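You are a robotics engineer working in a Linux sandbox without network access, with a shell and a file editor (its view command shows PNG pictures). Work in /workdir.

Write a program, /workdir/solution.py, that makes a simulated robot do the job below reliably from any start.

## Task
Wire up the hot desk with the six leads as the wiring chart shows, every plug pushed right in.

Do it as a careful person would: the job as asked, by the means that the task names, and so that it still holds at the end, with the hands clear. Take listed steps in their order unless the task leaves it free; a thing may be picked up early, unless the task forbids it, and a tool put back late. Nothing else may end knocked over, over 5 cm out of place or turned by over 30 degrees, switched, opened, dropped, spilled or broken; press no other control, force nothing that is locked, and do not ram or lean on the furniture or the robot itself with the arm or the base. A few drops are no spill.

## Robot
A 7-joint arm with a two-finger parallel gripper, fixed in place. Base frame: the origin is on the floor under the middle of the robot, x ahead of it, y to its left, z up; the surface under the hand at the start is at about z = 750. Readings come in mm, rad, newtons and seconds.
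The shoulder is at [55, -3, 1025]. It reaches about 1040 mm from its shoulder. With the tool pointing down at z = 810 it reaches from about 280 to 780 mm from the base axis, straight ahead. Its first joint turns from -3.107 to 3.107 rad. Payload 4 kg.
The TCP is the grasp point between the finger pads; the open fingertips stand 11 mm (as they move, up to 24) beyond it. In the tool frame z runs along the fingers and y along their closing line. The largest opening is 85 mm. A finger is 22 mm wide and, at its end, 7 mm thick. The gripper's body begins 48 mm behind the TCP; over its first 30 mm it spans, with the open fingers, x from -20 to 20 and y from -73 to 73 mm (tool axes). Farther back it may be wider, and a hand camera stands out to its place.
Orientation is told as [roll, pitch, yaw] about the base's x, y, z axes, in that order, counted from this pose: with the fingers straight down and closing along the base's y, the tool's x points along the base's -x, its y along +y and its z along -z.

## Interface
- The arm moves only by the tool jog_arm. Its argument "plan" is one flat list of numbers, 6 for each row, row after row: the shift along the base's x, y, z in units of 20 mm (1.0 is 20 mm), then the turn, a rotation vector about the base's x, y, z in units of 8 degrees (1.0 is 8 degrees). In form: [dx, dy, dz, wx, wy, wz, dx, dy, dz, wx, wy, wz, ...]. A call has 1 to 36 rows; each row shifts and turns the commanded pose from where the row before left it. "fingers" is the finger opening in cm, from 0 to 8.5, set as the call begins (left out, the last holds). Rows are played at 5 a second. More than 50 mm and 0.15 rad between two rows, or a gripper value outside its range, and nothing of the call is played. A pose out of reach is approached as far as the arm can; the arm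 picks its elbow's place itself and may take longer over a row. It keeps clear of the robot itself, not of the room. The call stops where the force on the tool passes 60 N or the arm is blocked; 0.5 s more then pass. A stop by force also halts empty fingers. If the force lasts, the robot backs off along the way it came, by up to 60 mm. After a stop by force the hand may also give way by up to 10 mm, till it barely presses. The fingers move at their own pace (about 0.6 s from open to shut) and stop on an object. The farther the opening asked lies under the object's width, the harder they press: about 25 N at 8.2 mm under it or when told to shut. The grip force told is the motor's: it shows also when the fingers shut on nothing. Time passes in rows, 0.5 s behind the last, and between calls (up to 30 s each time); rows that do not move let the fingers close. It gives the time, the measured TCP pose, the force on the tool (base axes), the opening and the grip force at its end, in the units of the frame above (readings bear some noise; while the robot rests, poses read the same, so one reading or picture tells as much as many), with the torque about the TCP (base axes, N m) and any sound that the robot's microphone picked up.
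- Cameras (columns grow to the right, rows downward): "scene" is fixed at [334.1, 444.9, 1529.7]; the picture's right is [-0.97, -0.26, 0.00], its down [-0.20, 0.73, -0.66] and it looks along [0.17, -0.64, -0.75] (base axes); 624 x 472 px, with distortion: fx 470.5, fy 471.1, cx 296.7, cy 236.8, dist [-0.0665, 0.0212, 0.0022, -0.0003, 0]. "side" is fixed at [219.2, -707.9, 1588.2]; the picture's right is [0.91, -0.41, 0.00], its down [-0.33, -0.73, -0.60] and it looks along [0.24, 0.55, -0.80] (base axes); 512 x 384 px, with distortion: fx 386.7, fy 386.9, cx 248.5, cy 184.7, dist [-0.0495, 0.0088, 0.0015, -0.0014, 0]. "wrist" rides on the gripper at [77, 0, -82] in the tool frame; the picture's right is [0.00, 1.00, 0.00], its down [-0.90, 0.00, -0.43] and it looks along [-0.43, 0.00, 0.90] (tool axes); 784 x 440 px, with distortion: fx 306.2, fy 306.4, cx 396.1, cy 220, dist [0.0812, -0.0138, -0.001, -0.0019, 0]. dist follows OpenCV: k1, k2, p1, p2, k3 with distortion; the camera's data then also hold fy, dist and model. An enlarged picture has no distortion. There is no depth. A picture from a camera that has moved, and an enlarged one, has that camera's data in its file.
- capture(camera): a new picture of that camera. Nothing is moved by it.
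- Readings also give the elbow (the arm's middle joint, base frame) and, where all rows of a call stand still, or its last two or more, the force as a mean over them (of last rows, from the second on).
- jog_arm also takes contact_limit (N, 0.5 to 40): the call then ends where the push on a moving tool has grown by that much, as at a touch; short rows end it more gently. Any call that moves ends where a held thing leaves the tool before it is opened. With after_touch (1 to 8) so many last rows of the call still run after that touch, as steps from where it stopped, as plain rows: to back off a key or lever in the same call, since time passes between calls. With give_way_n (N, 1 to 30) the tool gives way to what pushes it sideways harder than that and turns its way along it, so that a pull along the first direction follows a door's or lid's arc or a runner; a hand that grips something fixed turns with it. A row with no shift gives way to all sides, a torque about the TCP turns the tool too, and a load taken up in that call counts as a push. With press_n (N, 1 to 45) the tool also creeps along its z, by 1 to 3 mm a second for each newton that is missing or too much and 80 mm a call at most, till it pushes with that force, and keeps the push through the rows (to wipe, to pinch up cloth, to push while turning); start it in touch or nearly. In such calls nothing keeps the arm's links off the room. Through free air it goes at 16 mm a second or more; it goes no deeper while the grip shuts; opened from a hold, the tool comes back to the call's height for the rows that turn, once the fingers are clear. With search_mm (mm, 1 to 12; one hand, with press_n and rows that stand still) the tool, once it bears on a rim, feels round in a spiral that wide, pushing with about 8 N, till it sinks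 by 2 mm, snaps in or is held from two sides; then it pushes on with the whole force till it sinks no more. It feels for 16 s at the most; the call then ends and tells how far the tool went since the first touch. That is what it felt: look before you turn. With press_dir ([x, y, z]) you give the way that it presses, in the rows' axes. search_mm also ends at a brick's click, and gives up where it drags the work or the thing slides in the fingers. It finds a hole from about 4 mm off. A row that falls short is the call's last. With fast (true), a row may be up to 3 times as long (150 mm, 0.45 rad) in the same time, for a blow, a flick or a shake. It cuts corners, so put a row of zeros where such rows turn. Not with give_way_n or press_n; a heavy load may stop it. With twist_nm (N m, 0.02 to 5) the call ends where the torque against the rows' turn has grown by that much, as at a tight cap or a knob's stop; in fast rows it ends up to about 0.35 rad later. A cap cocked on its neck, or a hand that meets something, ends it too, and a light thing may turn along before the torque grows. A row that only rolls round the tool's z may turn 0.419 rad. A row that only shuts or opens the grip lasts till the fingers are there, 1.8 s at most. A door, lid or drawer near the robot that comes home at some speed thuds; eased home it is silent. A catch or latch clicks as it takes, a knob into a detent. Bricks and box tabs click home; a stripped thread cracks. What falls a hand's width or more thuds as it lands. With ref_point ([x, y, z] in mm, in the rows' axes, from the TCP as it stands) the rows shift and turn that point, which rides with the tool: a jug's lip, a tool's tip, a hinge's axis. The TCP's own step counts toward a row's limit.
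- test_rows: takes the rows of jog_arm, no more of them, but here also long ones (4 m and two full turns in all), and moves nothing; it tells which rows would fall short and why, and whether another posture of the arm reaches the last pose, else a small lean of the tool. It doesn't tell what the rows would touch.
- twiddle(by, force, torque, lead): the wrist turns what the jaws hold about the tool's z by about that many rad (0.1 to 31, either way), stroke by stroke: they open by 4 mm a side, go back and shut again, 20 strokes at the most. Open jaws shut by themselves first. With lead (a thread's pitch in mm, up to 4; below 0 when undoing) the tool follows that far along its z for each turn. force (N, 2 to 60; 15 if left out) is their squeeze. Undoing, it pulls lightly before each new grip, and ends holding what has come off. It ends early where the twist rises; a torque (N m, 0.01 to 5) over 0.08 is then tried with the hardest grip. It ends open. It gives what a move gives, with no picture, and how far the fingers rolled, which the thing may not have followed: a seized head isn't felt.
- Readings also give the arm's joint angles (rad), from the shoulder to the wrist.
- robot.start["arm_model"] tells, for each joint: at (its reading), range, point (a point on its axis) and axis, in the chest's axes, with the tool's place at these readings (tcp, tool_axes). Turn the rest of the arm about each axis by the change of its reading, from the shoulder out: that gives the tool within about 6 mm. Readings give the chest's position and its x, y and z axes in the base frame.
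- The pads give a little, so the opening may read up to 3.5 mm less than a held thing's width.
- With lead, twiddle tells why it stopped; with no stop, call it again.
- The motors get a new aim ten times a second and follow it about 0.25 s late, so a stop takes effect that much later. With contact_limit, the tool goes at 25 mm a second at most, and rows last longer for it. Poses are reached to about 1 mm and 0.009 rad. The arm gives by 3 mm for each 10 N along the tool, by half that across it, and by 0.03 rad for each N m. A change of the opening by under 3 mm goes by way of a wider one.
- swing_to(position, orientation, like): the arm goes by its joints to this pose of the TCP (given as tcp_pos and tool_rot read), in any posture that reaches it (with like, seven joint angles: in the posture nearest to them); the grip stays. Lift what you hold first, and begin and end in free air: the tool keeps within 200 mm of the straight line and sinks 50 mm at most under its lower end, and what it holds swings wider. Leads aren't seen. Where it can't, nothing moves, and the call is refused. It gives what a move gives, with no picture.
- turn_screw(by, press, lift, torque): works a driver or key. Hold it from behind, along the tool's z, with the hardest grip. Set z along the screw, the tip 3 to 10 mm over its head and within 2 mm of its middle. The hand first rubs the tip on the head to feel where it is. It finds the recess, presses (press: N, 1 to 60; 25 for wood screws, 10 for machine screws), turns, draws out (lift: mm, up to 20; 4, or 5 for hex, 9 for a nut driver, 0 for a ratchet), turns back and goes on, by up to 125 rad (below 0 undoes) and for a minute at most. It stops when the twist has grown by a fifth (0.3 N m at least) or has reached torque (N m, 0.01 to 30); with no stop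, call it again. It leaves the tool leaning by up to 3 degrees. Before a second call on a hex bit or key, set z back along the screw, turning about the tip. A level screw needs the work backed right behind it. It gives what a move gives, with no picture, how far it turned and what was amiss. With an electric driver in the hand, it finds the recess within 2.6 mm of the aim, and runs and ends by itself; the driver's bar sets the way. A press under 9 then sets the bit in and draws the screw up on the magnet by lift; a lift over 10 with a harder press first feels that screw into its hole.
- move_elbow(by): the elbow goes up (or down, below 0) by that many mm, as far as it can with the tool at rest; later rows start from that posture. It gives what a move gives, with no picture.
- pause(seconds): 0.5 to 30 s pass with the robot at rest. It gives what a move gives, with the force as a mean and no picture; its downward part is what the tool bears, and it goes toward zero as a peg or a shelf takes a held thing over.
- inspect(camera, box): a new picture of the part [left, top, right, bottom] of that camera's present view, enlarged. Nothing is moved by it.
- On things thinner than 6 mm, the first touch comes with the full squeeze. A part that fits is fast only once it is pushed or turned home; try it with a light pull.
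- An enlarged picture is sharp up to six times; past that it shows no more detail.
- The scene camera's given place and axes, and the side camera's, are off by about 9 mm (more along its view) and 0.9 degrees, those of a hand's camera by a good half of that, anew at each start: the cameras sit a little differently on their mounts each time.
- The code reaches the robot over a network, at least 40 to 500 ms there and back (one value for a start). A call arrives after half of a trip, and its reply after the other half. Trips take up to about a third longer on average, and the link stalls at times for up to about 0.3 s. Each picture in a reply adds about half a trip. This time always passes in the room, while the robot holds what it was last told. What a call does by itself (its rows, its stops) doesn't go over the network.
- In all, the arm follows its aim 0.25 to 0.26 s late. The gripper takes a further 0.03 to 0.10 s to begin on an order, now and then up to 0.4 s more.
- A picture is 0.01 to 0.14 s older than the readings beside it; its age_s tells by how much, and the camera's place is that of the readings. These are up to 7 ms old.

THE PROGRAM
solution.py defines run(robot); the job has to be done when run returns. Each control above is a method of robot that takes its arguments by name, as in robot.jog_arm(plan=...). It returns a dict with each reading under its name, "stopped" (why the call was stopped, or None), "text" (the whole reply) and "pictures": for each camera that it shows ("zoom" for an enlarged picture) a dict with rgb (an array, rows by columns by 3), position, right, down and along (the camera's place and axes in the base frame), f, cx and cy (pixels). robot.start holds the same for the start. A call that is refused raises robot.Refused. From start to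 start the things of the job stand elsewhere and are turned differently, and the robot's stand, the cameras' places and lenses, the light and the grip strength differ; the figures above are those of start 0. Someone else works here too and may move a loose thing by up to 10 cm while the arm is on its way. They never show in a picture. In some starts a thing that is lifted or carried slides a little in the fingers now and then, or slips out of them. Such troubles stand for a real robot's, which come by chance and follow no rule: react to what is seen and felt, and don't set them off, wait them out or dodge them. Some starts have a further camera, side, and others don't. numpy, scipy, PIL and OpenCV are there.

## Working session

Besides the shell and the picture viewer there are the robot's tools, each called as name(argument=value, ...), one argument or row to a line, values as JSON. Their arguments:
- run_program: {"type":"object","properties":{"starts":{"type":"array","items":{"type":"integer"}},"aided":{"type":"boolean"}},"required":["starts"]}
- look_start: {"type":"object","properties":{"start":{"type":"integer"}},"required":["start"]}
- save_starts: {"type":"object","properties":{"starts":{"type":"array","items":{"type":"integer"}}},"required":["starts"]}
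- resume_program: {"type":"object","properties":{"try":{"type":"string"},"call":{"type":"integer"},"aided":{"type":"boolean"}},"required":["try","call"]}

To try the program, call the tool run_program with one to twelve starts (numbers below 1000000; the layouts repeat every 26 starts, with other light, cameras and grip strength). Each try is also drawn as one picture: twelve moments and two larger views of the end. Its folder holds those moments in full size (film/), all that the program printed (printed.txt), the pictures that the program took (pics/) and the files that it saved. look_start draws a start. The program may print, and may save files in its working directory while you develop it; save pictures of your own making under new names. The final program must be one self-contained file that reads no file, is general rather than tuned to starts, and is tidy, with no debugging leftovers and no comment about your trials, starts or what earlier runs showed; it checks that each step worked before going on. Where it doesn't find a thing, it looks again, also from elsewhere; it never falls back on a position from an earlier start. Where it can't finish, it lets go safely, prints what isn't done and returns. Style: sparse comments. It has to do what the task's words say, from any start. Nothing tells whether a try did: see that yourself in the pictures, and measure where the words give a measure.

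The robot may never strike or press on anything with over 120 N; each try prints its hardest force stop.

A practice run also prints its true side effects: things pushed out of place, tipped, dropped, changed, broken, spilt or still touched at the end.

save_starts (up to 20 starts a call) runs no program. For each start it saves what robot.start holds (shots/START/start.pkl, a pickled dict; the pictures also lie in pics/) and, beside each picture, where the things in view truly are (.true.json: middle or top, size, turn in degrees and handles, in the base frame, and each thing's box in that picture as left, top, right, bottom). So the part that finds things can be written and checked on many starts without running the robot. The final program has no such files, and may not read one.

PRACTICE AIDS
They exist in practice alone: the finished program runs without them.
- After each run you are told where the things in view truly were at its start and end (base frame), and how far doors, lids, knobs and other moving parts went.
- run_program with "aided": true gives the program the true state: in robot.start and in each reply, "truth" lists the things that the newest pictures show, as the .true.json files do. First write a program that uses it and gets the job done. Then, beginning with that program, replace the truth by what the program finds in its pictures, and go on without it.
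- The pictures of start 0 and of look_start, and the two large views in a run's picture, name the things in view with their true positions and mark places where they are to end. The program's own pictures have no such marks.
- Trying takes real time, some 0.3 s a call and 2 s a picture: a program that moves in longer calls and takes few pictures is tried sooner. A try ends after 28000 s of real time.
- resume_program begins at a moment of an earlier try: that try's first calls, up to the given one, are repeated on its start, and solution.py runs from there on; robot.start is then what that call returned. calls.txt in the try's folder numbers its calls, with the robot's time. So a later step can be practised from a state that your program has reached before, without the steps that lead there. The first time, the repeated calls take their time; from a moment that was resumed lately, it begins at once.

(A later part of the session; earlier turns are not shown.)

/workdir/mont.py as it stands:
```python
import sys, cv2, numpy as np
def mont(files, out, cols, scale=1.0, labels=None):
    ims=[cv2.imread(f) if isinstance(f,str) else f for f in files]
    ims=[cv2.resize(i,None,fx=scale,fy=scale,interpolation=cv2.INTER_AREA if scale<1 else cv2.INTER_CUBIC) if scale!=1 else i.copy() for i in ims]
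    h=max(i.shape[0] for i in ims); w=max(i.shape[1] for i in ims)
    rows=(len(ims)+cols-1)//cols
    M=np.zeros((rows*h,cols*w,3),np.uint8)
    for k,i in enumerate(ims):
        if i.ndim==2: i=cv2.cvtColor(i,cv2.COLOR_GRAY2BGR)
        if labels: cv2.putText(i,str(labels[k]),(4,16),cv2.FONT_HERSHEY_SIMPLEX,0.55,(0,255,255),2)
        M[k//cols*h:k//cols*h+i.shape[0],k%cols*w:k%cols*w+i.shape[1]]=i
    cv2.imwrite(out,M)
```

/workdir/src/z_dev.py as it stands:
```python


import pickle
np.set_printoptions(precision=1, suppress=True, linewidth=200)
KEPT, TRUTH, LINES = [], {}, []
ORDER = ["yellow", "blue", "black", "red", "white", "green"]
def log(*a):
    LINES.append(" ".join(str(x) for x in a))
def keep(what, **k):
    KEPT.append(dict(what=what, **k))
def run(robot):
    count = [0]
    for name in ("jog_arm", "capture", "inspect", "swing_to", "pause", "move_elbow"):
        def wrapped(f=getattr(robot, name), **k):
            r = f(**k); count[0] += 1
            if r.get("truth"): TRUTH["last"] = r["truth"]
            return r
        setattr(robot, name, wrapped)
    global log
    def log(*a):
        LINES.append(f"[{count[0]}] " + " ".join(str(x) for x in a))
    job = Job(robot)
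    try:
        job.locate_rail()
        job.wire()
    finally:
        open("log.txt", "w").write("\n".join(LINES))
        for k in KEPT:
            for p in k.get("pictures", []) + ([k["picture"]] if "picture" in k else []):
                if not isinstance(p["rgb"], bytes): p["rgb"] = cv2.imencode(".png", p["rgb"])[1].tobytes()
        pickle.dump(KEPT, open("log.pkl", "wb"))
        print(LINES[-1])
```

```bash
cd /workdir; ls; ls src runs; cat build.sh; wc -l src/*; cat src/a_head.py src/b_rail.py
```

```text
base.py
build.sh
core.py
dev.py
dv.py
fit0.py
kin.py
mont.py
pics
q0.npy
rough.pkl
runs
short.py
shots
solution.py
src
start0
t1.py
t10.py
t11.py
t2.py
t3.py
t4.py
t5.py
t6.py
t7.py
t8.py
t9.py
t_rail.py
v
runs:
003_start0
004_start0
005_start0
006_start0
007_start0
008_start0
009_start0
010_start0
011_start2
011_start5
011_start6
011_start8
012_start29
013_start10
013_start13
013_start17
013_start19
013_start20
013_start23
013_start24
013_start4
013_start5
013_start8
014_start17
015_start0
015_start2
015_start7

src:
a_head.py
b_rail.py
c_leads.py
d_hand.py
e_outline.py
m_arm.py
p_job.py
z_common.py
z_dev.py
cd /workdir; cat src/[a-y]_*.py > core.py; if [ "$1" = final ]; then cp core.py solution.py; else cat core.py ${1:-src/z_dev.py} > solution.py; fi
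  134 src/a_head.py
  127 src/b_rail.py
  108 src/c_leads.py
   73 src/d_hand.py
   76 src/e_outline.py
   91 src/m_arm.py
  172 src/p_job.py
   21 src/z_common.py
   32 src/z_dev.py
  834 total
"""Wires up the hot desk: six leads, twelve plugs.

Work is done in the rail's frame: x goes into the devices' front, y runs to the left along it
from the dock's USB socket, z is the height over the desk. Lengths are in mm, angles in degrees.
"""
import itertools
from collections import namedtuple
from functools import cached_property

import cv2
import numpy as np
from scipy.ndimage import gaussian_filter1d, maximum_filter1d
from scipy.optimize import least_squares
from scipy.spatial.transform import Rotation

DESK_Z = 750.0
SOCKET_Z = 42.4

# body width and height, tip length, width and height, cord radius, round or not
Kind = namedtuple("Kind", "width height tip tip_w tip_h cord round")
POWER = Kind(12, 12, 10, 5.5, 5.5, 2.0, True)
NETWORK = Kind(14, 12, 13, 11.7, 8, 2.5, False)
USB = Kind(16, 10, 9, 12, 4.5, 2.0, False)
AUDIO = Kind(10, 10, 14, 3.5, 3.5, 1.75, True)
VIDEO = Kind(20, 11, 9, 14, 4.5, 2.5, False)
BODY, SLEEVE = 28.0, 10.0

# place along the rail, kind, on a white device or not
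SOCKETS = {
    "PHONE NET": (395, NETWORK, False), "PHONE PC": (335, NETWORK, False),
    "OUTLET DATA": (226, NETWORK, True), "OUTLET POWER": (174, POWER, True),
    "DOCK POWER": (100, POWER, False), "DOCK LAN": (50, NETWORK, False),
    "DOCK USB": (0, USB, False), "DOCK AUDIO": (-50, AUDIO, False),
    "DOCK VIDEO": (-100, VIDEO, False), "READER USB": (-173, USB, True),
    "SPEAKER AUDIO": (-253, AUDIO, False), "MONITOR VIDEO": (-350, VIDEO, False),
}
# the wiring chart, each lead's left socket first
CHART = {
    "black": ("OUTLET POWER", "DOCK POWER"), "blue": ("PHONE NET", "OUTLET DATA"),
    "yellow": ("PHONE PC", "DOCK LAN"), "white": ("DOCK USB", "READER USB"),
    "green": ("DOCK AUDIO", "SPEAKER AUDIO"), "red": ("DOCK VIDEO", "MONITOR VIDEO"),
}
KIND = {colour: SOCKETS[ends[0]][1] for colour, ends in CHART.items()}

UP = np.array([0.0, 0.0, 1.0])
FINGERS_DOWN = np.diag([-1.0, 1.0, -1.0])


def turn(yaw=0.0, pitch=0.0, roll=0.0):
    """A positive pitch raises the x axis."""
    return Rotation.from_euler("xyz", [roll, -pitch, yaw], degrees=True).as_matrix()


def hand(yaw, lean):
    """The tool's axes with the camera behind the fingers and the wrist leaning back."""
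    return turn(yaw, lean) @ FINGERS_DOWN


def heading(yaw):
    return np.array([np.cos(np.radians(yaw)), np.sin(np.radians(yaw)), 0.0])


def wrap(angle):
    return (angle + 180.0) % 360.0 - 180.0


def rotvec(matrix):
    return Rotation.from_matrix(matrix).as_rotvec()


def rotation(vector):
    return Rotation.from_rotvec(vector).as_matrix()


def grid(xs, ys, zs):
    return np.stack(np.meshgrid(xs, ys, zs, indexing="ij"), -1).reshape(-1, 3).astype(float)


class Frame:
    """An upright frame, given in the robot's base frame."""

    def __init__(self, x=0.0, y=0.0, z=DESK_Z, yaw=0.0):
        self.origin, self.yaw, self.axes = np.array([x, y, z], float), yaw, turn(yaw)

    def from_base(self, point):
        return (np.asarray(point, float) - self.origin) @ self.axes

    def to_base(self, point):
        return np.asarray(point, float) @ self.axes.T + self.origin


class View:
    """A picture with its camera placed in a frame; mount corrects the camera's given place and axes."""

    def __init__(self, picture, frame, mount=np.zeros(6)):
        self.picture, self.rgb = picture, picture["rgb"]
        given = rotation(rotvec(np.array([picture[k] for k in ("right", "down", "along")], float).T))
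        self.axes = frame.axes.T @ given @ rotation(mount[3:])
        self.eye = frame.from_base(np.array(picture["position"], float) + given @ mount[:3])
        self.focal = np.array([picture["f"], picture.get("fy", picture["f"])], float)
        self.middle = np.array([picture["cx"], picture["cy"]], float)
        self.dist = np.array(picture.get("dist", np.zeros(5)), float)

    def project(self, points):
        """Pixels of points; those behind or far beside the camera land outside the picture."""
        c = (np.asarray(points, float) - self.eye) @ self.axes
        depth = np.maximum(c[..., 2], 1e-3)
        x, y = c[..., 0] / depth, c[..., 1] / depth
        r2 = np.minimum(x * x + y * y, 3.0)
        k1, k2, p1, p2 = self.dist[:4]
        gain = 1 + k1 * r2 + k2 * r2 * r2
        x, y = np.clip(x, -3, 3), np.clip(y, -3, 3)
        bent = np.stack([x * gain + 2 * p1 * x * y + p2 * (r2 + 2 * x * x),
                         y * gain + p1 * (r2 + 2 * y * y) + 2 * p2 * x * y], -1)
        return np.where((c[..., 2] > 1)[..., None], bent * self.focal + self.middle, -1e4)

    def sees(self, points, margin=0):
        pixels = self.project(points)
        return np.all((pixels >= margin) & (pixels <= np.array(self.rgb.shape[1::-1]) - 1 - margin), -1)

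    def sample(self, image, points):
        """Values of an image of this view at a 2D array of points."""
        pixels = self.project(points).astype(np.float32)
        return cv2.remap(image, pixels[..., 0], pixels[..., 1], cv2.INTER_LINEAR)

    @cached_property
    def grey(self):
        return self.rgb.astype(np.float32).mean(2)


def plane(corner, across, down, shape):
    rows, columns = np.mgrid[:shape[0], :shape[1]]
    return np.asarray(corner, float) + columns[..., None] * np.asarray(across) + rows[..., None] * np.asarray(down)


# ---------------------------------------------------------------- the rail

# height, x range, y range and weight of light (+) and dark (-) patches
RAIL_LOOK = [
    (0, -36, -12, -410, 460, 1.0), (0, -12, 60, 475, 510, 1.0), (0, -12, 60, -460, -425, 1.0),
    (20, 0, 18, -405, 130, -0.7), (20, 0, 18, 270, 455, -0.7),
    (84, 6, 66, 150, 250, 1.0), (84, 6, 84, -120, 120, -0.5), (84, 0, 12, -198, -148, 2.0),
    (84, 6, 84, -390, -225, -0.3), (84, 6, 100, 385, 440, -0.5),
]


def find_rail(views, yaws):
    """The rail's frame to about 2 cm from its light and dark parts, and how well they matched (0 to 1)."""
    cell, corner, shape, start = 6.0, np.array([-60, -480]), (30, 170), np.array([200, -1100, 0])
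    stencils = {}
    for z, x0, x1, y0, y1, weight in RAIL_LOOK:
        (i0, j0), (i1, j1) = np.round((np.array([[x0, y0], [x1, y1]]) - corner) / cell).astype(int)
        stencils.setdefault(z, np.zeros(shape, np.float32))[i0:i1, j0:j1] = weight
    full = sum(np.abs(s).sum() for s in stencils.values())
    lights = []
    for view in views:
        grey = cv2.GaussianBlur(view.grey, (0, 0), 1.0)
        lights.append(np.clip((grey / np.percentile(grey, 85) - 0.6) / 0.15, -1, 1).astype(np.float32))
    flat = plane(start, [0, cell, 0], [cell, 0, 0], (150, 370))

    def best_at(yaw):
        score = 0
        for z, stencil in stencils.items():
            points = (flat + z * UP) @ turn(yaw).T
            seen = sum(view.sample(light, points) for view, light in zip(views, lights))
            score = score + cv2.matchTemplate(seen, stencil, cv2.TM_CCORR)
        i, j = np.unravel_index(score.argmax(), score.shape)
        x, y, _ = turn(yaw) @ (start + [i * cell - corner[0] - cell / 2, j * cell - corner[1] - cell / 2, 0])
        return score[i, j] / full / len(views), yaw, x, y

    rough = max(best_at(yaw) for yaw in yaws)[1]
    score, yaw, x, y = max(best_at(rough + d) for d in np.arange(-2, 2.1, 0.5))
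    return Frame(x, y, DESK_Z, yaw), score


def socket_stencil(kind, on_white, cell):
    fine = 4
    half = np.round(np.array([12.5, 17.0]) / cell).astype(int)
    z, y = np.abs(np.meshgrid(*[(np.arange((2 * n + 1) * fine) - ((2 * n + 1) * fine - 1) / 2) * cell / fine
                                for n in half], indexing="ij"))
    stencil = np.where((y < 14) & (z < 10.5), 1.0, 1.15 if on_white else 0.3).astype(np.float32)
    w, h = kind.tip_w / 2 + 0.3, kind.tip_h / 2 + 0.5
    stencil[np.hypot(y, z) < w if kind.round else (y < w) & (z < h)] = 0.25
    return cv2.resize(stencil, None, fx=1 / fine, fy=1 / fine, interpolation=cv2.INTER_AREA)


def socket_place(name):
    return np.array([0.0, SOCKETS[name][0], SOCKET_Z])


def peak_offset(before, at, after):
    return (before - after) / (2 * min(before - 2 * at + after, -1e-9))


def socket_match(view, name, reach, cell):
    """How much the front looks like this empty socket, up to reach from where it is expected."""
    place = socket_place(name)
    if not view.sees(place, 12) or np.linalg.norm(place - view.eye) > 330:
        return None
    stencil = socket_stencil(*SOCKETS[name][1:], cell)
    shape = np.array(stencil.shape) + 2 * int(reach / cell)
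    corner = place + np.array([0, shape[1] - 1, shape[0] - 1]) * cell / 2
    face = view.sample(view.grey, plane(corner, [0, -cell, 0], [0, 0, -cell], shape))
    return cv2.matchTemplate(face, stencil, cv2.TM_CCOEFF_NORMED)


def spot_socket(view, name, reach, cell):
    """The pixel of an empty socket that lies within reach of where it is expected, or None."""
    score, n = socket_match(view, name, reach, cell), int(reach / cell)
    if score is None:
        return None
    i, j = np.unravel_index(score.argmax(), score.shape)
    if score[i, j] < 0.8 or not (0 < i < 2 * n and 0 < j < 2 * n):
        return None
    shift = [0, j - n + peak_offset(*score[i, j - 1:j + 2]), i - n + peak_offset(*score[i - 1:i + 2, j])]
    return view.project(socket_place(name) - np.array(shift) * cell)


def match_socket_row(pictures, frame, reach=60):
    """The frame shifted to where the whole row of sockets fits the pictures best."""
    found = []
    for ahead in range(-50, 51, 10):
        shifted = Frame(*frame.to_base([ahead, 0, 0]), frame.yaw)
        votes = np.zeros(2 * reach + 1)
        for view, name in itertools.product([View(picture, shifted) for picture in pictures], SOCKETS):
            score = socket_match(view, name, reach, 1.0)
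            if score is not None:
                along = np.clip(score[reach - 14:reach + 15].max(0) - 0.6, 0, 1)
                votes += gaussian_filter1d(maximum_filter1d(along, 11), 4)
        found.append((votes.max(), ahead, reach - votes.argmax()))
    _, ahead, left = max(found)
    return Frame(*frame.to_base([ahead, left, 0]), frame.yaw)


def calibrate(pictures, frame):
    """Fits the rail's frame and the hand camera's mounting to the sockets in several pictures.

    Returns both, and how many sightings agree with them."""
    frame = match_socket_row(pictures, frame)
    state, agreeing = np.r_[np.zeros(6), frame.origin, frame.yaw], 0

    def views_of(state):
        return [View(picture, Frame(*state[6:]), state[:6]) for picture in pictures]

    def misses(state):
        views = views_of(state)
        return np.array([(views[k].project(place) - pixel) / views[k].focal * np.linalg.norm(place - views[k].eye)
                         for k, place, pixel in seen])

    def residuals(state):
        return np.r_[misses(state).ravel(), state[:3] / 30, state[3:6] / 0.05, (state[8] - DESK_Z) * 1.5]

    for reach, cell, slack in ((22, 0.8, 3.0), (14, 0.6, 1.5), (6, 0.4, 0.5), (2, 0.25, 0.3)):
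        seen = [(k, socket_place(name), spot_socket(view, name, reach, cell))
                for k, view in enumerate(views_of(state)) for name in SOCKETS]
        seen = [sighting for sighting in seen if sighting[2] is not None]
        if len(seen) < 8:
            return frame, np.zeros(6), 0
        state = least_squares(residuals, state, loss="soft_l1", f_scale=slack, x_scale="jac").x
        agreeing = int(np.sum(np.linalg.norm(misses(state), axis=1) < 0.7))
    return Frame(*state[6:]), state[:6], agreeing
```

```bash
cd /workdir; cat src/c_leads.py src/d_hand.py src/e_outline.py
```

```text
# ---------------------------------------------------------------- the leads on the desk

Plug = namedtuple("Plug", "colour centre yaw score")
DESK_FRONT, DESK_BACK, DESK_RIGHT, DESK_LEFT = -320.0, -6.0, -540.0, 580.0


def desk_colour(view):
    """What the bare desk would look like at each pixel."""
    points = grid(np.arange(-300, -10, 6), np.arange(DESK_RIGHT, DESK_LEFT, 6), [0])
    columns, rows = view.project(points[view.sees(points)]).astype(int).T
    seen = view.rgb[rows, columns].astype(np.float32)
    seen = seen[seen.mean(1) > 0.6 * np.percentile(seen.mean(1), 80)]
    small = cv2.resize(view.rgb, None, fx=0.25, fy=0.25, interpolation=cv2.INTER_AREA).astype(np.float32) + 1
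    desk = np.broadcast_to(np.median(seen, 0), small.shape)
    for slack in (0.4, 0.2, 0.12, 0.08):
        off = np.log(small / desk)
        bare = ((np.abs(off.mean(2)) < slack) & (np.ptp(off, axis=2) < 0.15)).astype(np.float32)[..., None] + 1e-4
        blend = np.where(bare > 0.5, small, desk) * bare
        desk = cv2.GaussianBlur(blend, (0, 0), 6) / cv2.GaussianBlur(bare, (0, 0), 6)[..., None]
    return cv2.resize(desk, view.rgb.shape[1::-1])


def tints(ratio):
    """For each lead, how much of its colour (0 to 1) is in a picture divided by the desk's colour."""
    r, g, b = np.moveaxis(ratio, -1, 0)
    top = ratio.max(-1)
    level = np.maximum(top, 0.45)
    maps = {"red": (r - np.maximum(g, b)) / level / 0.6, "green": (g - np.maximum(r, b)) / level / 0.37,
            "blue": (b - np.maximum(r, g)) / level / 0.43, "yellow": (np.minimum(r, g) - b) / level / 0.58,
            "white": (ratio.min(-1) - 1.02) / 0.15}
    maps["black"] = (0.68 - top) / 0.2 - 4 * np.clip(np.ptp(ratio, axis=-1) - 0.1, 0, 1)
    return {colour: np.clip(tint * 1.15 - 0.15, 0, 1).astype(np.float32) for colour, tint in maps.items()}


def plug_stencil(kind, yaw, cell, slant):
    """Weights that sum a top view of a lead's colour to about 1 on a plug's body and to much less elsewhere.

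    slant is how far the plug's height drags its outline out, lengthwise and crosswise."""
    n = int(40 / cell)
    ahead, left = np.moveaxis(plane([-n * cell, -n * cell, 0], [0, cell, 0], [cell, 0, 0], (2 * n + 1,) * 2)
                              @ turn(yaw), -1, 0)[:2]

    def patch(x0, x1, y0, y1):
        soft = [np.clip(d / cell + 0.5, 0, 1) for d in (ahead - x0, x1 - ahead, abs(left) - y0, y1 - abs(left))]
        weights = np.prod(soft, 0)
        return weights / weights.sum()

    half, side = np.array([BODY, kind.width]) / 2 + slant * ((0.6, 0.3) if kind.round else (0.7, 0.8))
    return (0.25 * patch(-half, half, -9, 2.5) + 0.6 * patch(-half, half, 2.5, side)
            + 0.15 * patch(-half - 14, -half, -9, 2) - 0.4 * patch(-half, half, side, side + 6)
            - 0.1 * patch(half, half + 10, -9, 3) - 0.25 * patch(half, half + 10, 3, side + 1)
            - 0.15 * patch(-half - 12, -half, 4.5, side + 4)).astype(np.float32)


class Survey:
    """The desk in front of the rail as several views of the hand camera show it."""

    def __init__(self, views):
        self.views = views
        self.tints = [tints(view.rgb / desk_colour(view)) for view in views]

    def shown(self, colours, points):
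        """How surely a 2D array of points is filled with these colours: the least that any view shows."""
        least, count = np.ones(points.shape[:2], np.float32), 0
        for view, maps in zip(self.views, self.tints):
            seen = view.sees(points) & (np.abs(points[..., 1] - view.eye[1]) < 1.15 * view.eye[2])
            tint = np.max([view.sample(maps[colour], points) for colour in colours], 0)
            least, count = np.where(seen, np.minimum(least, tint), least), count + seen
        return least * (count > 0)

    def match(self, colour, low, high, cell, yaws, slant=np.zeros(2)):
        """Scores and best yaws for a plug's centre on a grid between two corners."""
        kind, n = KIND[colour], int(40 / cell)
        corner = np.array([*low, kind.height * (0.95 if colour == "white" else 0.5)])
        shape = np.round((np.array(high) - low) / cell).astype(int) + 2 * n + 1
        points = plane(corner - [n * cell, n * cell, 0], [0, cell, 0], [cell, 0, 0], shape)
        top = self.shown([colour], points) * (points[..., 0] < DESK_BACK)
        scores = np.array([cv2.matchTemplate(top, plug_stencil(kind, yaw, cell, slant), cv2.TM_CCORR)
                           for yaw in yaws])
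        return scores.max(0), yaws[scores.argmax(0)]

    def refine(self, plug, reach=5.0, swing=12):
        low, cell = plug.centre[:2] - reach, 0.5
        rays = np.array([view.eye - plug.centre for view in self.views]) @ turn(plug.yaw)
        slant = np.abs(rays[:, :2] / rays[:, 2:]).min(0) * plug.centre[2] * (plug.colour != "white")
        yaws = plug.yaw + np.arange(-swing, swing + 1, 1.5)
        score, yaw = self.match(plug.colour, low, low + 2 * reach, cell, yaws, slant)
        best = np.unravel_index(score.argmax(), score.shape)
        return Plug(plug.colour, np.r_[low + np.array(best) * cell, plug.centre[2]], wrap(yaw[best]), score[best])

    def plugs(self, colour, most):
        """The best of a lead's plugs that lie on the desk, left one first."""
        low, cell, found = np.array([DESK_FRONT, DESK_RIGHT]), 2.0, []
        score, yaw = self.match(colour, low, (DESK_BACK, DESK_LEFT), cell, np.arange(-180, 180, 10.0))
        for _ in range(most + 2):
            i, j = np.unravel_index(score.argmax(), score.shape)
            centre = np.r_[low + [i * cell, j * cell], KIND[colour].height / 2]
            plug = self.refine(Plug(colour, centre, yaw[i, j], 0))
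            if all(np.linalg.norm(plug.centre - other.centre) > 9 for other in found):
                found.append(plug)
            rows, columns = np.indices(score.shape)
            ahead, left = (np.stack([rows - i, columns - j], -1) * cell @ turn(plug.yaw)[:2, :2]).transpose(2, 0, 1)
            score[(abs(ahead) < 30) & (abs(left) < 10)] = -1
        found = sorted(found, key=lambda plug: -plug.score)
        DBG[colour] = [round(float(p.score), 2) for p in found]
        return sorted((plug for plug in found[:most] if plug.score > 0.58), key=lambda plug: -plug.centre[1])
DBG = {}

# ---------------------------------------------------------------- the hand's shape

PAD, FINGERTIP, FINGER = 11.0, 23.7, 7.0
CAMERA = np.array([77.0, 0.0, -81.0])
# x, y and z ranges of the rail, its devices, the phone, the speaker, the screen and the chart
FIXTURES = np.array([
    [[-4, 200], [-411, 461], [0, 20]], [[0, 200], [-395, 443], [0, 84]],
    [[30, 200], [277, 443], [0, 110]], [[5, 200], [380, 443], [0, 140]],
    [[0, 200], [-288, -218], [0, 150]], [[90, 200], [-570, -130], [0, 700]], [[150, 400], [-570, 600], [0, 700]],
], float)


def block(xs, ys, zs):
    return grid(*[np.linspace(low, high, int((high - low) / 14) + 2) for low, high in (xs, ys, zs)])


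def hand_points(opening):
    """Points that fill the hand, in the tool's frame."""
    gap = opening / 2
    half = np.vstack([
        block((-PAD, PAD), (gap, gap + FINGER), (5, FINGERTIP)), block((-13, 13), (gap, gap + 16), (-15, 5)),
        block((-16, 16), (gap, gap + 32), (-35, -15)), block((-20, 20), (0, 68), (-78, -45)),
        block((-52, 45), (0, 45), (-310, -76)), block((45, 83), (0, 45), (-100, -81))])
    return np.vstack([half, half * [1, -1, 1]])


def clears_fixtures(points, margin):
    inside = (points[:, None] > FIXTURES[..., 0] - margin) & (points[:, None] < FIXTURES[..., 1] + margin)
    return not inside.all(2).any()


def pinch_pose(place, yaw, lean):
    """The tool's pose with the fingertips just over the desk and their front edge at a place on it."""
    sin, cos = np.sin(np.radians(lean)), np.cos(np.radians(lean))
    tcp = np.r_[place[:2], 0.8 + PAD * abs(sin) + FINGERTIP * cos] - heading(yaw) * (PAD * cos + FINGERTIP * sin)
    return tcp, hand(yaw, lean)


def grasp_pose(plug, lean):
    return pinch_pose(plug.centre + heading(plug.yaw) * (BODY / 2 - 4.5), plug.yaw, lean)


class Hold:
    """Where a plug's centre and axes lie in the tool's frame."""

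    def __init__(self, centre, axes):
        self.centre, self.axes = centre, axes

    @classmethod
    def of(cls, plug, place, axes):
        return cls((plug.centre - place) @ axes, axes.T @ turn(plug.yaw))

    def tool_pose(self, centre, yaw=0.0):
        axes = turn(yaw) @ self.axes.T
        return np.asarray(centre, float) - axes @ self.centre, axes

    def plug_pose(self, place, axes):
        return place + axes @ self.centre, axes @ self.axes


def crowding(survey, place, axes, width, opening):
    """How much of other things is where the fingers would come down and close, in mm squared."""
    cell, sides = 1.5, np.arange(width / 2 + 2.5, opening / 2 + FINGER + 1.6, 1.5)
    along, ahead = axes[:, 2], np.cross(axes[:, 1], UP)
    lengths = np.arange(-PAD - 1, PAD + 1.1, cell) / abs(along[2])
    footprint = lengths[:, None, None] * ahead + np.r_[-sides, sides][None, :, None] * axes[:, 1]
    filled = np.zeros(footprint.shape[:2])
    for height in (2.5, 6, 10, 15, 20, 25, 30, 35, 40):
        points = footprint + place + along * (height - place[2]) / along[2]
        for colours in [CHART] if height < 3 else [[colour] for colour in CHART]:
            filled = np.maximum(filled, survey.shown(colours, points) * (points[..., 0] < DESK_BACK - 4))
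    return float(np.sum(filled > 0.5) * cell ** 2)

# ---------------------------------------------------------------- a plug's outline

def prism(x0, x1, width, height, round_):
    """Points on a box or a cylinder along x whose edges are rounded by a millimetre or less."""
    bevel = min(1.0, height / 10)
    angles = np.radians(np.arange(0, 360, 15) + 7.5)
    ring = np.stack([np.cos(angles), np.sin(angles)], 1)
    rings = []
    for angle in np.radians([0, 45, 90]):
        inner, rim = np.array([width, height]) / 2 - bevel, bevel * np.cos(angle)
        section = ring * (inner + rim) if round_ else np.sign(ring) * inner + ring * rim
        inset = bevel * (1 - np.sin(angle))
        rings += [np.c_[np.full(len(ring), x), section] for x in (x0 + inset, x1 - inset)]
    return np.vstack(rings)


def plug_parts(kind):
    """The body and the tip in the plug's own frame."""
    return (prism(-BODY / 2, BODY / 2, kind.width, kind.height, kind.round),
            prism(BODY / 2, BODY / 2 + kind.tip, kind.tip_w, kind.tip_h, kind.round))


def hull_of(view, points):
    pixels = view.project(points).astype(np.float32)
    order = cv2.convexHull(pixels, returnPoints=False).ravel()
    return order, pixels[order]


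def outline(view, kind, centre, axes, with_tip=True):
    """Points of the plug (in its own frame) that lie on its outline in a view, and the outline's normals."""
    body, tip = plug_parts(kind)
    tail = prism(-BODY / 2 - 25, -BODY / 2, 8, 8, True)
    points, normals = [], []
    for part, cover in ((body, tail), (tip, body))[:1 + with_tip]:
        order, corners = hull_of(view, centre + part @ axes.T)
        hidden = hull_of(view, centre + cover @ axes.T)[1]
        sides = np.roll(corners, -1, 0) - corners
        lengths = np.linalg.norm(sides, axis=1)
        ends = np.cumsum(lengths)
        for run in np.arange(0, ends[-1], 0.6 * view.focal[0] / np.linalg.norm(centre - view.eye)):
            k = np.searchsorted(ends, run, side="right")
            share = 1 - (ends[k] - run) / lengths[k]
            if cv2.pointPolygonTest(hidden, [float(v) for v in corners[k] + share * sides[k]], True) < -2:
                points.append(part[order[k]] * (1 - share) + part[order[(k + 1) % len(order)]] * share)
                normals.append([sides[k, 1] / lengths[k], -sides[k, 0] / lengths[k]])
    return np.array(points), np.array(normals)


def edge_strength(view, points, normals, blur):
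    """How strong an edge (0 to 1) the picture has across each of a 2D array of outline points."""
    image = cv2.GaussianBlur(np.log(view.rgb.astype(np.float32) + 12), (0, 0), blur)
    across = sum(view.sample(cv2.Sobel(image, cv2.CV_32F, 1 - k, k) * blur / 3.2, points) * normals[:, k, None]
                 for k in (0, 1))
    step = np.linalg.norm(across, axis=-1)
    return step / (step + 0.3)


def fit_outline(view, kind, centre, axes):
    """The pose of a held plug near the expected one, and how well its outline matches (0 to 1)."""
    ray = (centre - view.eye) / np.linalg.norm(centre - view.eye)
    ways = np.array([axes[:, 1], np.cross(ray, axes[:, 1]), ray])
    state = np.zeros(4)
    for spans, counts, blur in (((2, 7, 0, 20), (9, 29, 1, 17), 3.5), ((0.6, 1.2, 6, 5), (5, 9, 9, 9), 2.0),
                                ((0.2, 0.3, 2, 1.5), (5, 7, 9, 7), 1.2)):
        points, normals = outline(view, kind, centre + state[:3] @ ways, axes @ turn(0, state[3]))
        steps = [np.linspace(-span, span, count) for span, count in zip(spans, counts)]
        states = state + np.array(list(itertools.product(*steps)))
        turns = axes @ Rotation.from_euler("y", -states[:, 3:], degrees=True).as_matrix()
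        placed = (centre + states[:, :3] @ ways)[:, None] + points @ turns.transpose(0, 2, 1)
        strength = edge_strength(view, placed, normals, blur)
        weights = 0.3 + np.abs(normals[:, 1])
        score = strength @ weights / weights.sum()
        best = np.argmax(score - np.abs(states) @ [0, 0.002, 0.001, 0.001])
        state = states[best]
    return centre + state[:3] @ ways, axes @ turn(0, state[3]), score[best]
```

```bash
cd /workdir; cat src/m_arm.py src/p_job.py src/z_dev.py dv.py
```

```text
# ---------------------------------------------------------------- the arm

class Arm:
    """Moves the tool and takes pictures, all in the frame that it was last given."""

    def __init__(self, robot):
        self.robot, self.reading = robot, robot.start
        self.frame, self.mount = Frame(), np.zeros(6)
        self.aim = self.base_pose()
        self.sounds = ""
        model = robot.start["arm_model"]
        joints = np.array(model["point"], float)
        self.shoulder = joints[1] + robot.start["chest position"]
        self.hand_length = np.linalg.norm(joints[5] - model["tcp"])

    def base_pose(self):
        axes = Rotation.from_euler("xyz", self.reading["tool_rot"]).as_matrix() @ FINGERS_DOWN
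        return np.array(self.reading["tcp_pos"], float), axes

    def pose(self):
        place, axes = self.base_pose()
        return self.frame.from_base(place), self.frame.axes.T @ axes

    def aimed(self):
        return self.frame.from_base(self.aim[0]), self.frame.axes.T @ self.aim[1]

    def force(self):
        return np.array(self.reading.get("mean force", self.reading["contact_force"]), float) @ self.frame.axes

    def stretch(self, place, axes):
        """How far the wrist is from the shoulder at this pose."""
        return np.linalg.norm(self.frame.to_base(place - axes[:, 2] * self.hand_length) - self.shoulder)

    def reaches(self, place, axes):
        return 265 < self.stretch(place, axes) < 716

    def fits(self, place, axes, opening):
        """Whether the arm can take this pose without touching the rail."""
        return self.reaches(place, axes) and clears_fixtures(place + hand_points(opening) @ axes.T, 1.5)

    def follow(self, poses, step=40.0, rest=0, fingers=None, **options):
        """Goes through the poses in straight lines; False if the move was stopped."""
        rows = []
        for place, axes in poses:
            target = self.frame.to_base(place), self.frame.axes @ axes
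            shift, spin = target[0] - self.aim[0], rotvec(target[1] @ self.aim[1].T)
            count = int(np.ceil(max(np.linalg.norm(shift) / step, np.linalg.norm(spin) / min(0.12, step / 200), 1)))
            rows += [np.r_[shift / 20, np.degrees(spin) / 8] / count] * count
            self.aim = target
        rows += [np.zeros(6)] * rest
        if fingers is not None:
            options["fingers"] = float(np.clip(fingers / 10, 0, 8.5))
        for first in range(0, len(rows), 36):
            self.reading = self.robot.jog_arm(plan=np.ravel(rows[first:first + 36]).tolist(), **options)
            self.sounds += str(self.reading.get("heard", ""))
            if self.reading["stopped"] or "out of reach" in self.reading["text"]:
                log("short:", self.reading["stopped"] or self.reading["text"][-150:], self.pose()[0], np.round(self.reading["joint angles"], 2).tolist())
                self.aim = self.base_pose()
                return False
        return True

    def move(self, place, axes=None, **options):
        return self.follow([(np.asarray(place, float), self.aimed()[1] if axes is None else axes)], **options)

    def shift(self, by, **options):
        return self.move(self.aimed()[0] + by, **options)

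    def grip(self, opening):
        self.shift(np.zeros(3), rest=2, fingers=opening)

    def correct(self, place, axes, **options):
        """Like move, but reckoned from where the tool is rather than where it was sent."""
        self.aim = self.base_pose()
        return self.move(place, axes, **options)

    def swing(self, place, axes, like):
        target = self.frame.to_base(place), self.frame.axes @ axes
        angles = Rotation.from_matrix(target[1] @ FINGERS_DOWN).as_euler("xyz")
        self.reading = self.robot.swing_to(position=target[0].tolist(), orientation=angles.tolist(), like=like)
        self.aim = self.base_pose()

    def picture(self, camera="wrist"):
        return self.robot.capture(camera=camera)["pictures"][camera]

    def look(self):
        return View(self.picture(), self.frame, self.mount)

    def look_closely(self, box):
        return View(self.robot.inspect(camera="wrist", box=box)["pictures"]["zoom"], self.frame, self.mount)


# ---------------------------------------------------------------- the job

LANE, CARRY_Z = -85.0, 68.0
SOCKET_VIEWS = ((-110, 380, 85, -10, 22), (-100, 230, 90, 30, 5), (-110, 130, 85, -30, 20),
                (-90, 0, 95, 0, 0), (-110, -150, 85, 25, 25), (-110, -260, 90, -25, 25))
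SURVEY_PLACES = (340, 140, -60, -260)


class Job:
    def __init__(self, robot):
        self.robot, self.arm = robot, Arm(robot)
        self.wired = set()

    def take_posture(self):
        arm = self.arm
        shoulder = arm.frame.from_base(arm.shoulder)
        for distance in (470, 510, 440):
            place = np.array([-170, shoulder[1] - np.sqrt(max(distance ** 2 - (shoulder[0] + 170) ** 2, 1e4)), 230])
            x, y, _ = arm.frame.to_base(place) - arm.shoulder
            bearing = np.arctan2(y, x)
            like = [bearing + 0.3, 0.45, 0.45, 1.6, 2.7, -1.15, 0.4 - bearing + np.radians(arm.frame.yaw)]
            try:
                arm.swing(place, hand(0, 0), [float(angle) for angle in like])
            except self.robot.Refused as e:
                log("refused", e)
                arm.move(place, hand(0, 0))
                continue
            joints = arm.reading["joint angles"]
            log("posture", np.round(joints, 2).tolist())
            if joints[1] > 0 and joints[3] > 0 and joints[4] > 1 and joints[5] < 0:
                return True
        return False

    def locate_rail(self):
        arm = self.arm
        arm.frame, _ = find_rail([View(self.robot.start["pictures"]["scene"], Frame())], np.arange(-75, 76, 3.0))
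        self.take_posture()
        pictures = []
        for x, y, z, yaw, lean in SOCKET_VIEWS[::-1]:
            while y < 0 and not arm.reaches(np.array([x, y, z]), hand(yaw, lean)):
                y += 10
            arm.move([x, y, z], hand(yaw, lean), rest=3)
            pictures.append(arm.picture())
        arm.frame, arm.mount, agreeing = calibrate(pictures, arm.frame)
        log("cal", arm.frame.origin, round(arm.frame.yaw, 2), arm.mount[:3], np.degrees(arm.mount[3:]), agreeing, "shoulder", arm.frame.from_base(arm.shoulder))
        keep("cal", frame=(*arm.frame.origin, arm.frame.yaw), mount=arm.mount)

    def view_from(self, x, y, z):
        """A view down on the desk, with the hand leaning as little as the arm's reach allows."""
        place = np.array([x, y, z], float)
        lean = next((lean for lean in range(0, 45, 5) if self.arm.reaches(place, hand(0, lean))), 0)
        self.arm.move(place, hand(0, lean), rest=3, fingers=85)
        return self.arm.look()

    def survey(self):
        places = SURVEY_PLACES if self.arm.pose()[0][1] > 40 else SURVEY_PLACES[::-1]
        views = [self.view_from(-140, y, 210) for y in places]
        keep("survey", pictures=[v.picture for v in views], wired=set(self.wired))
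        return Survey(views)

    def lean_for(self, plug, name):
        """A lean of the hand with which the plug can be both picked up and put into its socket."""
        width = KIND[plug.colour].width
        for lean in (15, 20, 10, 25, 30, 5, 35, 40, 45):
            place, axes = grasp_pose(plug, lean)
            seated = Hold.of(plug, place, axes).tool_pose(socket_place(name) - [BODY / 2, 0, 0])
            if self.arm.fits(place, axes, width + 9) and self.arm.fits(*seated, width):
                return lean
        return None

    def pick(self, plug, lean):
        arm, width = self.arm, KIND[plug.colour].width
        place, axes = grasp_pose(plug, lean)
        arm.move(place - axes[:, 2] * 65, axes, rest=1, fingers=width + 9)
        arm.move(place - axes[:, 2] * 16, step=12, rest=2, contact_limit=8)
        arm.correct(place, axes, step=3, rest=1, contact_limit=5)
        at = arm.pose()
        arm.shift(np.zeros(3), rest=3, fingers=0)
        log("pick", plug.colour, plug.centre, round(plug.yaw), "lean", lean, "err", at[0] - place, "open", arm.reading["opening"])
        if not -1.2 < arm.reading["opening"] - width < 1.2:
            return None
        return Hold.of(plug, *arm.pose())

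    def let_go(self, opening):
        arm = self.arm
        arm.grip(opening)
        arm.shift(-arm.aimed()[1][:, 2] * 25, step=12)
        arm.move([min(arm.aimed()[0][0], LANE), arm.aimed()[0][1], 130])

    def zoom(self, tag, colour, hold):
        arm = self.arm
        place, axes = arm.pose()
        view = arm.look_closely([306, 240, 486, 341])
        keep("zoom", tag=tag, colour=colour, picture=view.picture, pose=(place, axes), hold=(hold.centre, hold.axes), truth=TRUTH.get("last"), opening=arm.reading["opening"])

    def settle(self, place, axes):
        arm = self.arm
        for _ in range(4):
            at, turned = arm.pose()
            miss, spin = place - at, rotvec(axes @ turned.T)
            if np.abs(miss[1:]).max() < 0.5 and np.linalg.norm(spin) < 0.012:
                break
            aim = arm.aimed()
            arm.move(aim[0] + 0.8 * miss, rotation(0.8 * spin) @ aim[1], rest=2)

    def plug_in(self, plug, name, lean):
        arm, kind = self.arm, KIND[plug.colour]
        hold = self.pick(plug, lean)
        if hold is None:
            self.let_go(kind.width + 9)
            return False
        self.zoom("desk", plug.colour, hold)
        socket = socket_place(name)
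        before = socket - [BODY / 2 + kind.tip + 5, 0, 0]
        lifted = hold.tool_pose(np.r_[plug.centre[:2], CARRY_Z], plug.yaw)
        over = hold.tool_pose(np.r_[before[:2], CARRY_Z])
        path = [lifted, (np.r_[LANE, lifted[0][1:]], lifted[1]), (np.r_[LANE, over[0][1:]], over[1]), over, hold.tool_pose(before)]
        if not arm.follow(path, step=20, rest=2):
            self.let_go(kind.width + 9)
            return False
        self.settle(*hold.tool_pose(before))
        self.zoom("before", plug.colour, hold)
        arm.sounds = ""
        err = hold.plug_pose(*arm.pose())[0] - before
        arm.shift([kind.tip + 5 + 8, 0, 0], step=1.5, rest=1, contact_limit=22)
        centre = hold.plug_pose(*arm.pose())[0]
        log("push", name, "err", err, "at", centre - socket + [BODY / 2, 0, 0], arm.force(), repr(arm.sounds), np.round(arm.reading["joint angles"], 1).tolist())
        self.zoom("in", plug.colour, hold)
        done = "snap" in arm.sounds
        if not done:
            arm.move(*hold.tool_pose(before))
            arm.move(*hold.tool_pose([-90, before[1], 10]))
        self.let_go(kind.width + 9)
        return done

    def wire(self):
        order = ORDER
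        for _ in range(18):
            left = [c for c in order if not set(CHART[c]) <= self.wired]
            if not left:
                break
            survey, options = self.survey(), []
            for colour in left:
                names = [name for name in CHART[colour] if name not in self.wired]
                plugs = survey.plugs(colour, len(names))
                if len(plugs) < len(names):
                    log("missing", colour, DBG[colour])
                    continue
                pairs = sorted(zip(plugs, names), key=lambda pair: -abs(SOCKETS[pair[1]][0] - np.mean([p.centre[1] for p in plugs])))
                found = []
                for plug, name in pairs:
                    lean = self.lean_for(plug, name)
                    w = KIND[colour].width
                    crowd = 999 if lean is None else crowding(survey, *grasp_pose(plug, lean), w, w + 9)
                    found.append((crowd, plug, name, lean))
                if len(names) == 2:
                    options.append(((found[0][0] > 6) * 2 + (found[1][0] > 6), order.index(colour), found[0]))
                else:
                    options.append(((found[0][0] > 6) * 2.5 - 1, order.index(colour), found[0]))
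                log(" ", colour, [(f[0], f[1].centre[:2].round().tolist(), round(f[1].yaw), f[3]) for f in found])
                if options[-1][0] <= 0 and len(self.wired) % 2 == 0 or options[-1][0] < 0:
                    break
            if not options:
                break
            crowd, plug, name, lean = min(options, key=lambda o: o[:2])[2]
            if lean is None:
                break
            if self.plug_in(plug, name, lean):
                self.wired.add(name)
        self.survey()
        log("wired", len(self.wired))


import pickle
np.set_printoptions(precision=1, suppress=True, linewidth=200)
KEPT, TRUTH, LINES = [], {}, []
ORDER = ["yellow", "blue", "black", "red", "white", "green"]
def log(*a):
    LINES.append(" ".join(str(x) for x in a))
def keep(what, **k):
    KEPT.append(dict(what=what, **k))
def run(robot):
    count = [0]
    for name in ("jog_arm", "capture", "inspect", "swing_to", "pause", "move_elbow"):
        def wrapped(f=getattr(robot, name), **k):
            r = f(**k); count[0] += 1
            if r.get("truth"): TRUTH["last"] = r["truth"]
            return r
        setattr(robot, name, wrapped)
    global log
    def log(*a):
        LINES.append(f"[{count[0]}] " + " ".join(str(x) for x in a))
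    job = Job(robot)
    try:
        job.locate_rail()
        job.wire()
    finally:
        open("log.txt", "w").write("\n".join(LINES))
        for k in KEPT:
            for p in k.get("pictures", []) + ([k["picture"]] if "picture" in k else []):
                if not isinstance(p["rgb"], bytes): p["rgb"] = cv2.imencode(".png", p["rgb"])[1].tobytes()
        pickle.dump(KEPT, open("log.pkl", "wb"))
        print(LINES[-1])
import core
from core import *
import pickle,time,glob,json
from mont import mont
np.set_printoptions(precision=1,suppress=True,linewidth=200)
def bgr(a): return np.ascontiguousarray(a[...,::-1])
def load(d):
    L=pickle.load(open(d+'/log.pkl','rb')); L['F']=Frame(*L['frame']); return L
def top(views,z=5,x0=30,x1=-340,y0=520,y1=-480,cell=1.0):
    P=plane([x0,y0,z],[0,-cell,0],[-cell,0,0],(int((x0-x1)/cell),int((y0-y1)/cell)))
    ims=np.array([v.sample(v.rgb,P) for v in views])
    d=np.array([np.where(v.sees(P),np.abs(P[...,1]-v.eye[1]),1e6) for v in views])
    k=d.argmin(0)
    return np.take_along_axis(ims,k[None,...,None],0)[0]
def kept(d):
    K=pickle.load(open(d+'/log.pkl','rb'))
    for k in K:
        for p in k.get("pictures", []) + ([k["picture"]] if "picture" in k else []):
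            if isinstance(p['rgb'],bytes): p['rgb']=cv2.imdecode(np.frombuffer(p['rgb'],np.uint8),1)
    c=[k for k in K if k['what']=='cal'][-1]
    return K,Frame(*c['frame']),c['mount']
def seq(d,out='v/seq.png',cols=2,scale=0.9,sel=None):
    K,F,m=kept(d); ims=[];lab=[]
    for n,k in enumerate(k for k in K if k['what']=='survey'):
        if sel is not None and n not in sel: continue
        ims.append(bgr(top([View(p,F,m) for p in k['pictures']],x0=50,x1=-275))); lab.append(f"{n} w{len(k['wired'])}")
    mont(ims,out,cols,scale,lab)
```

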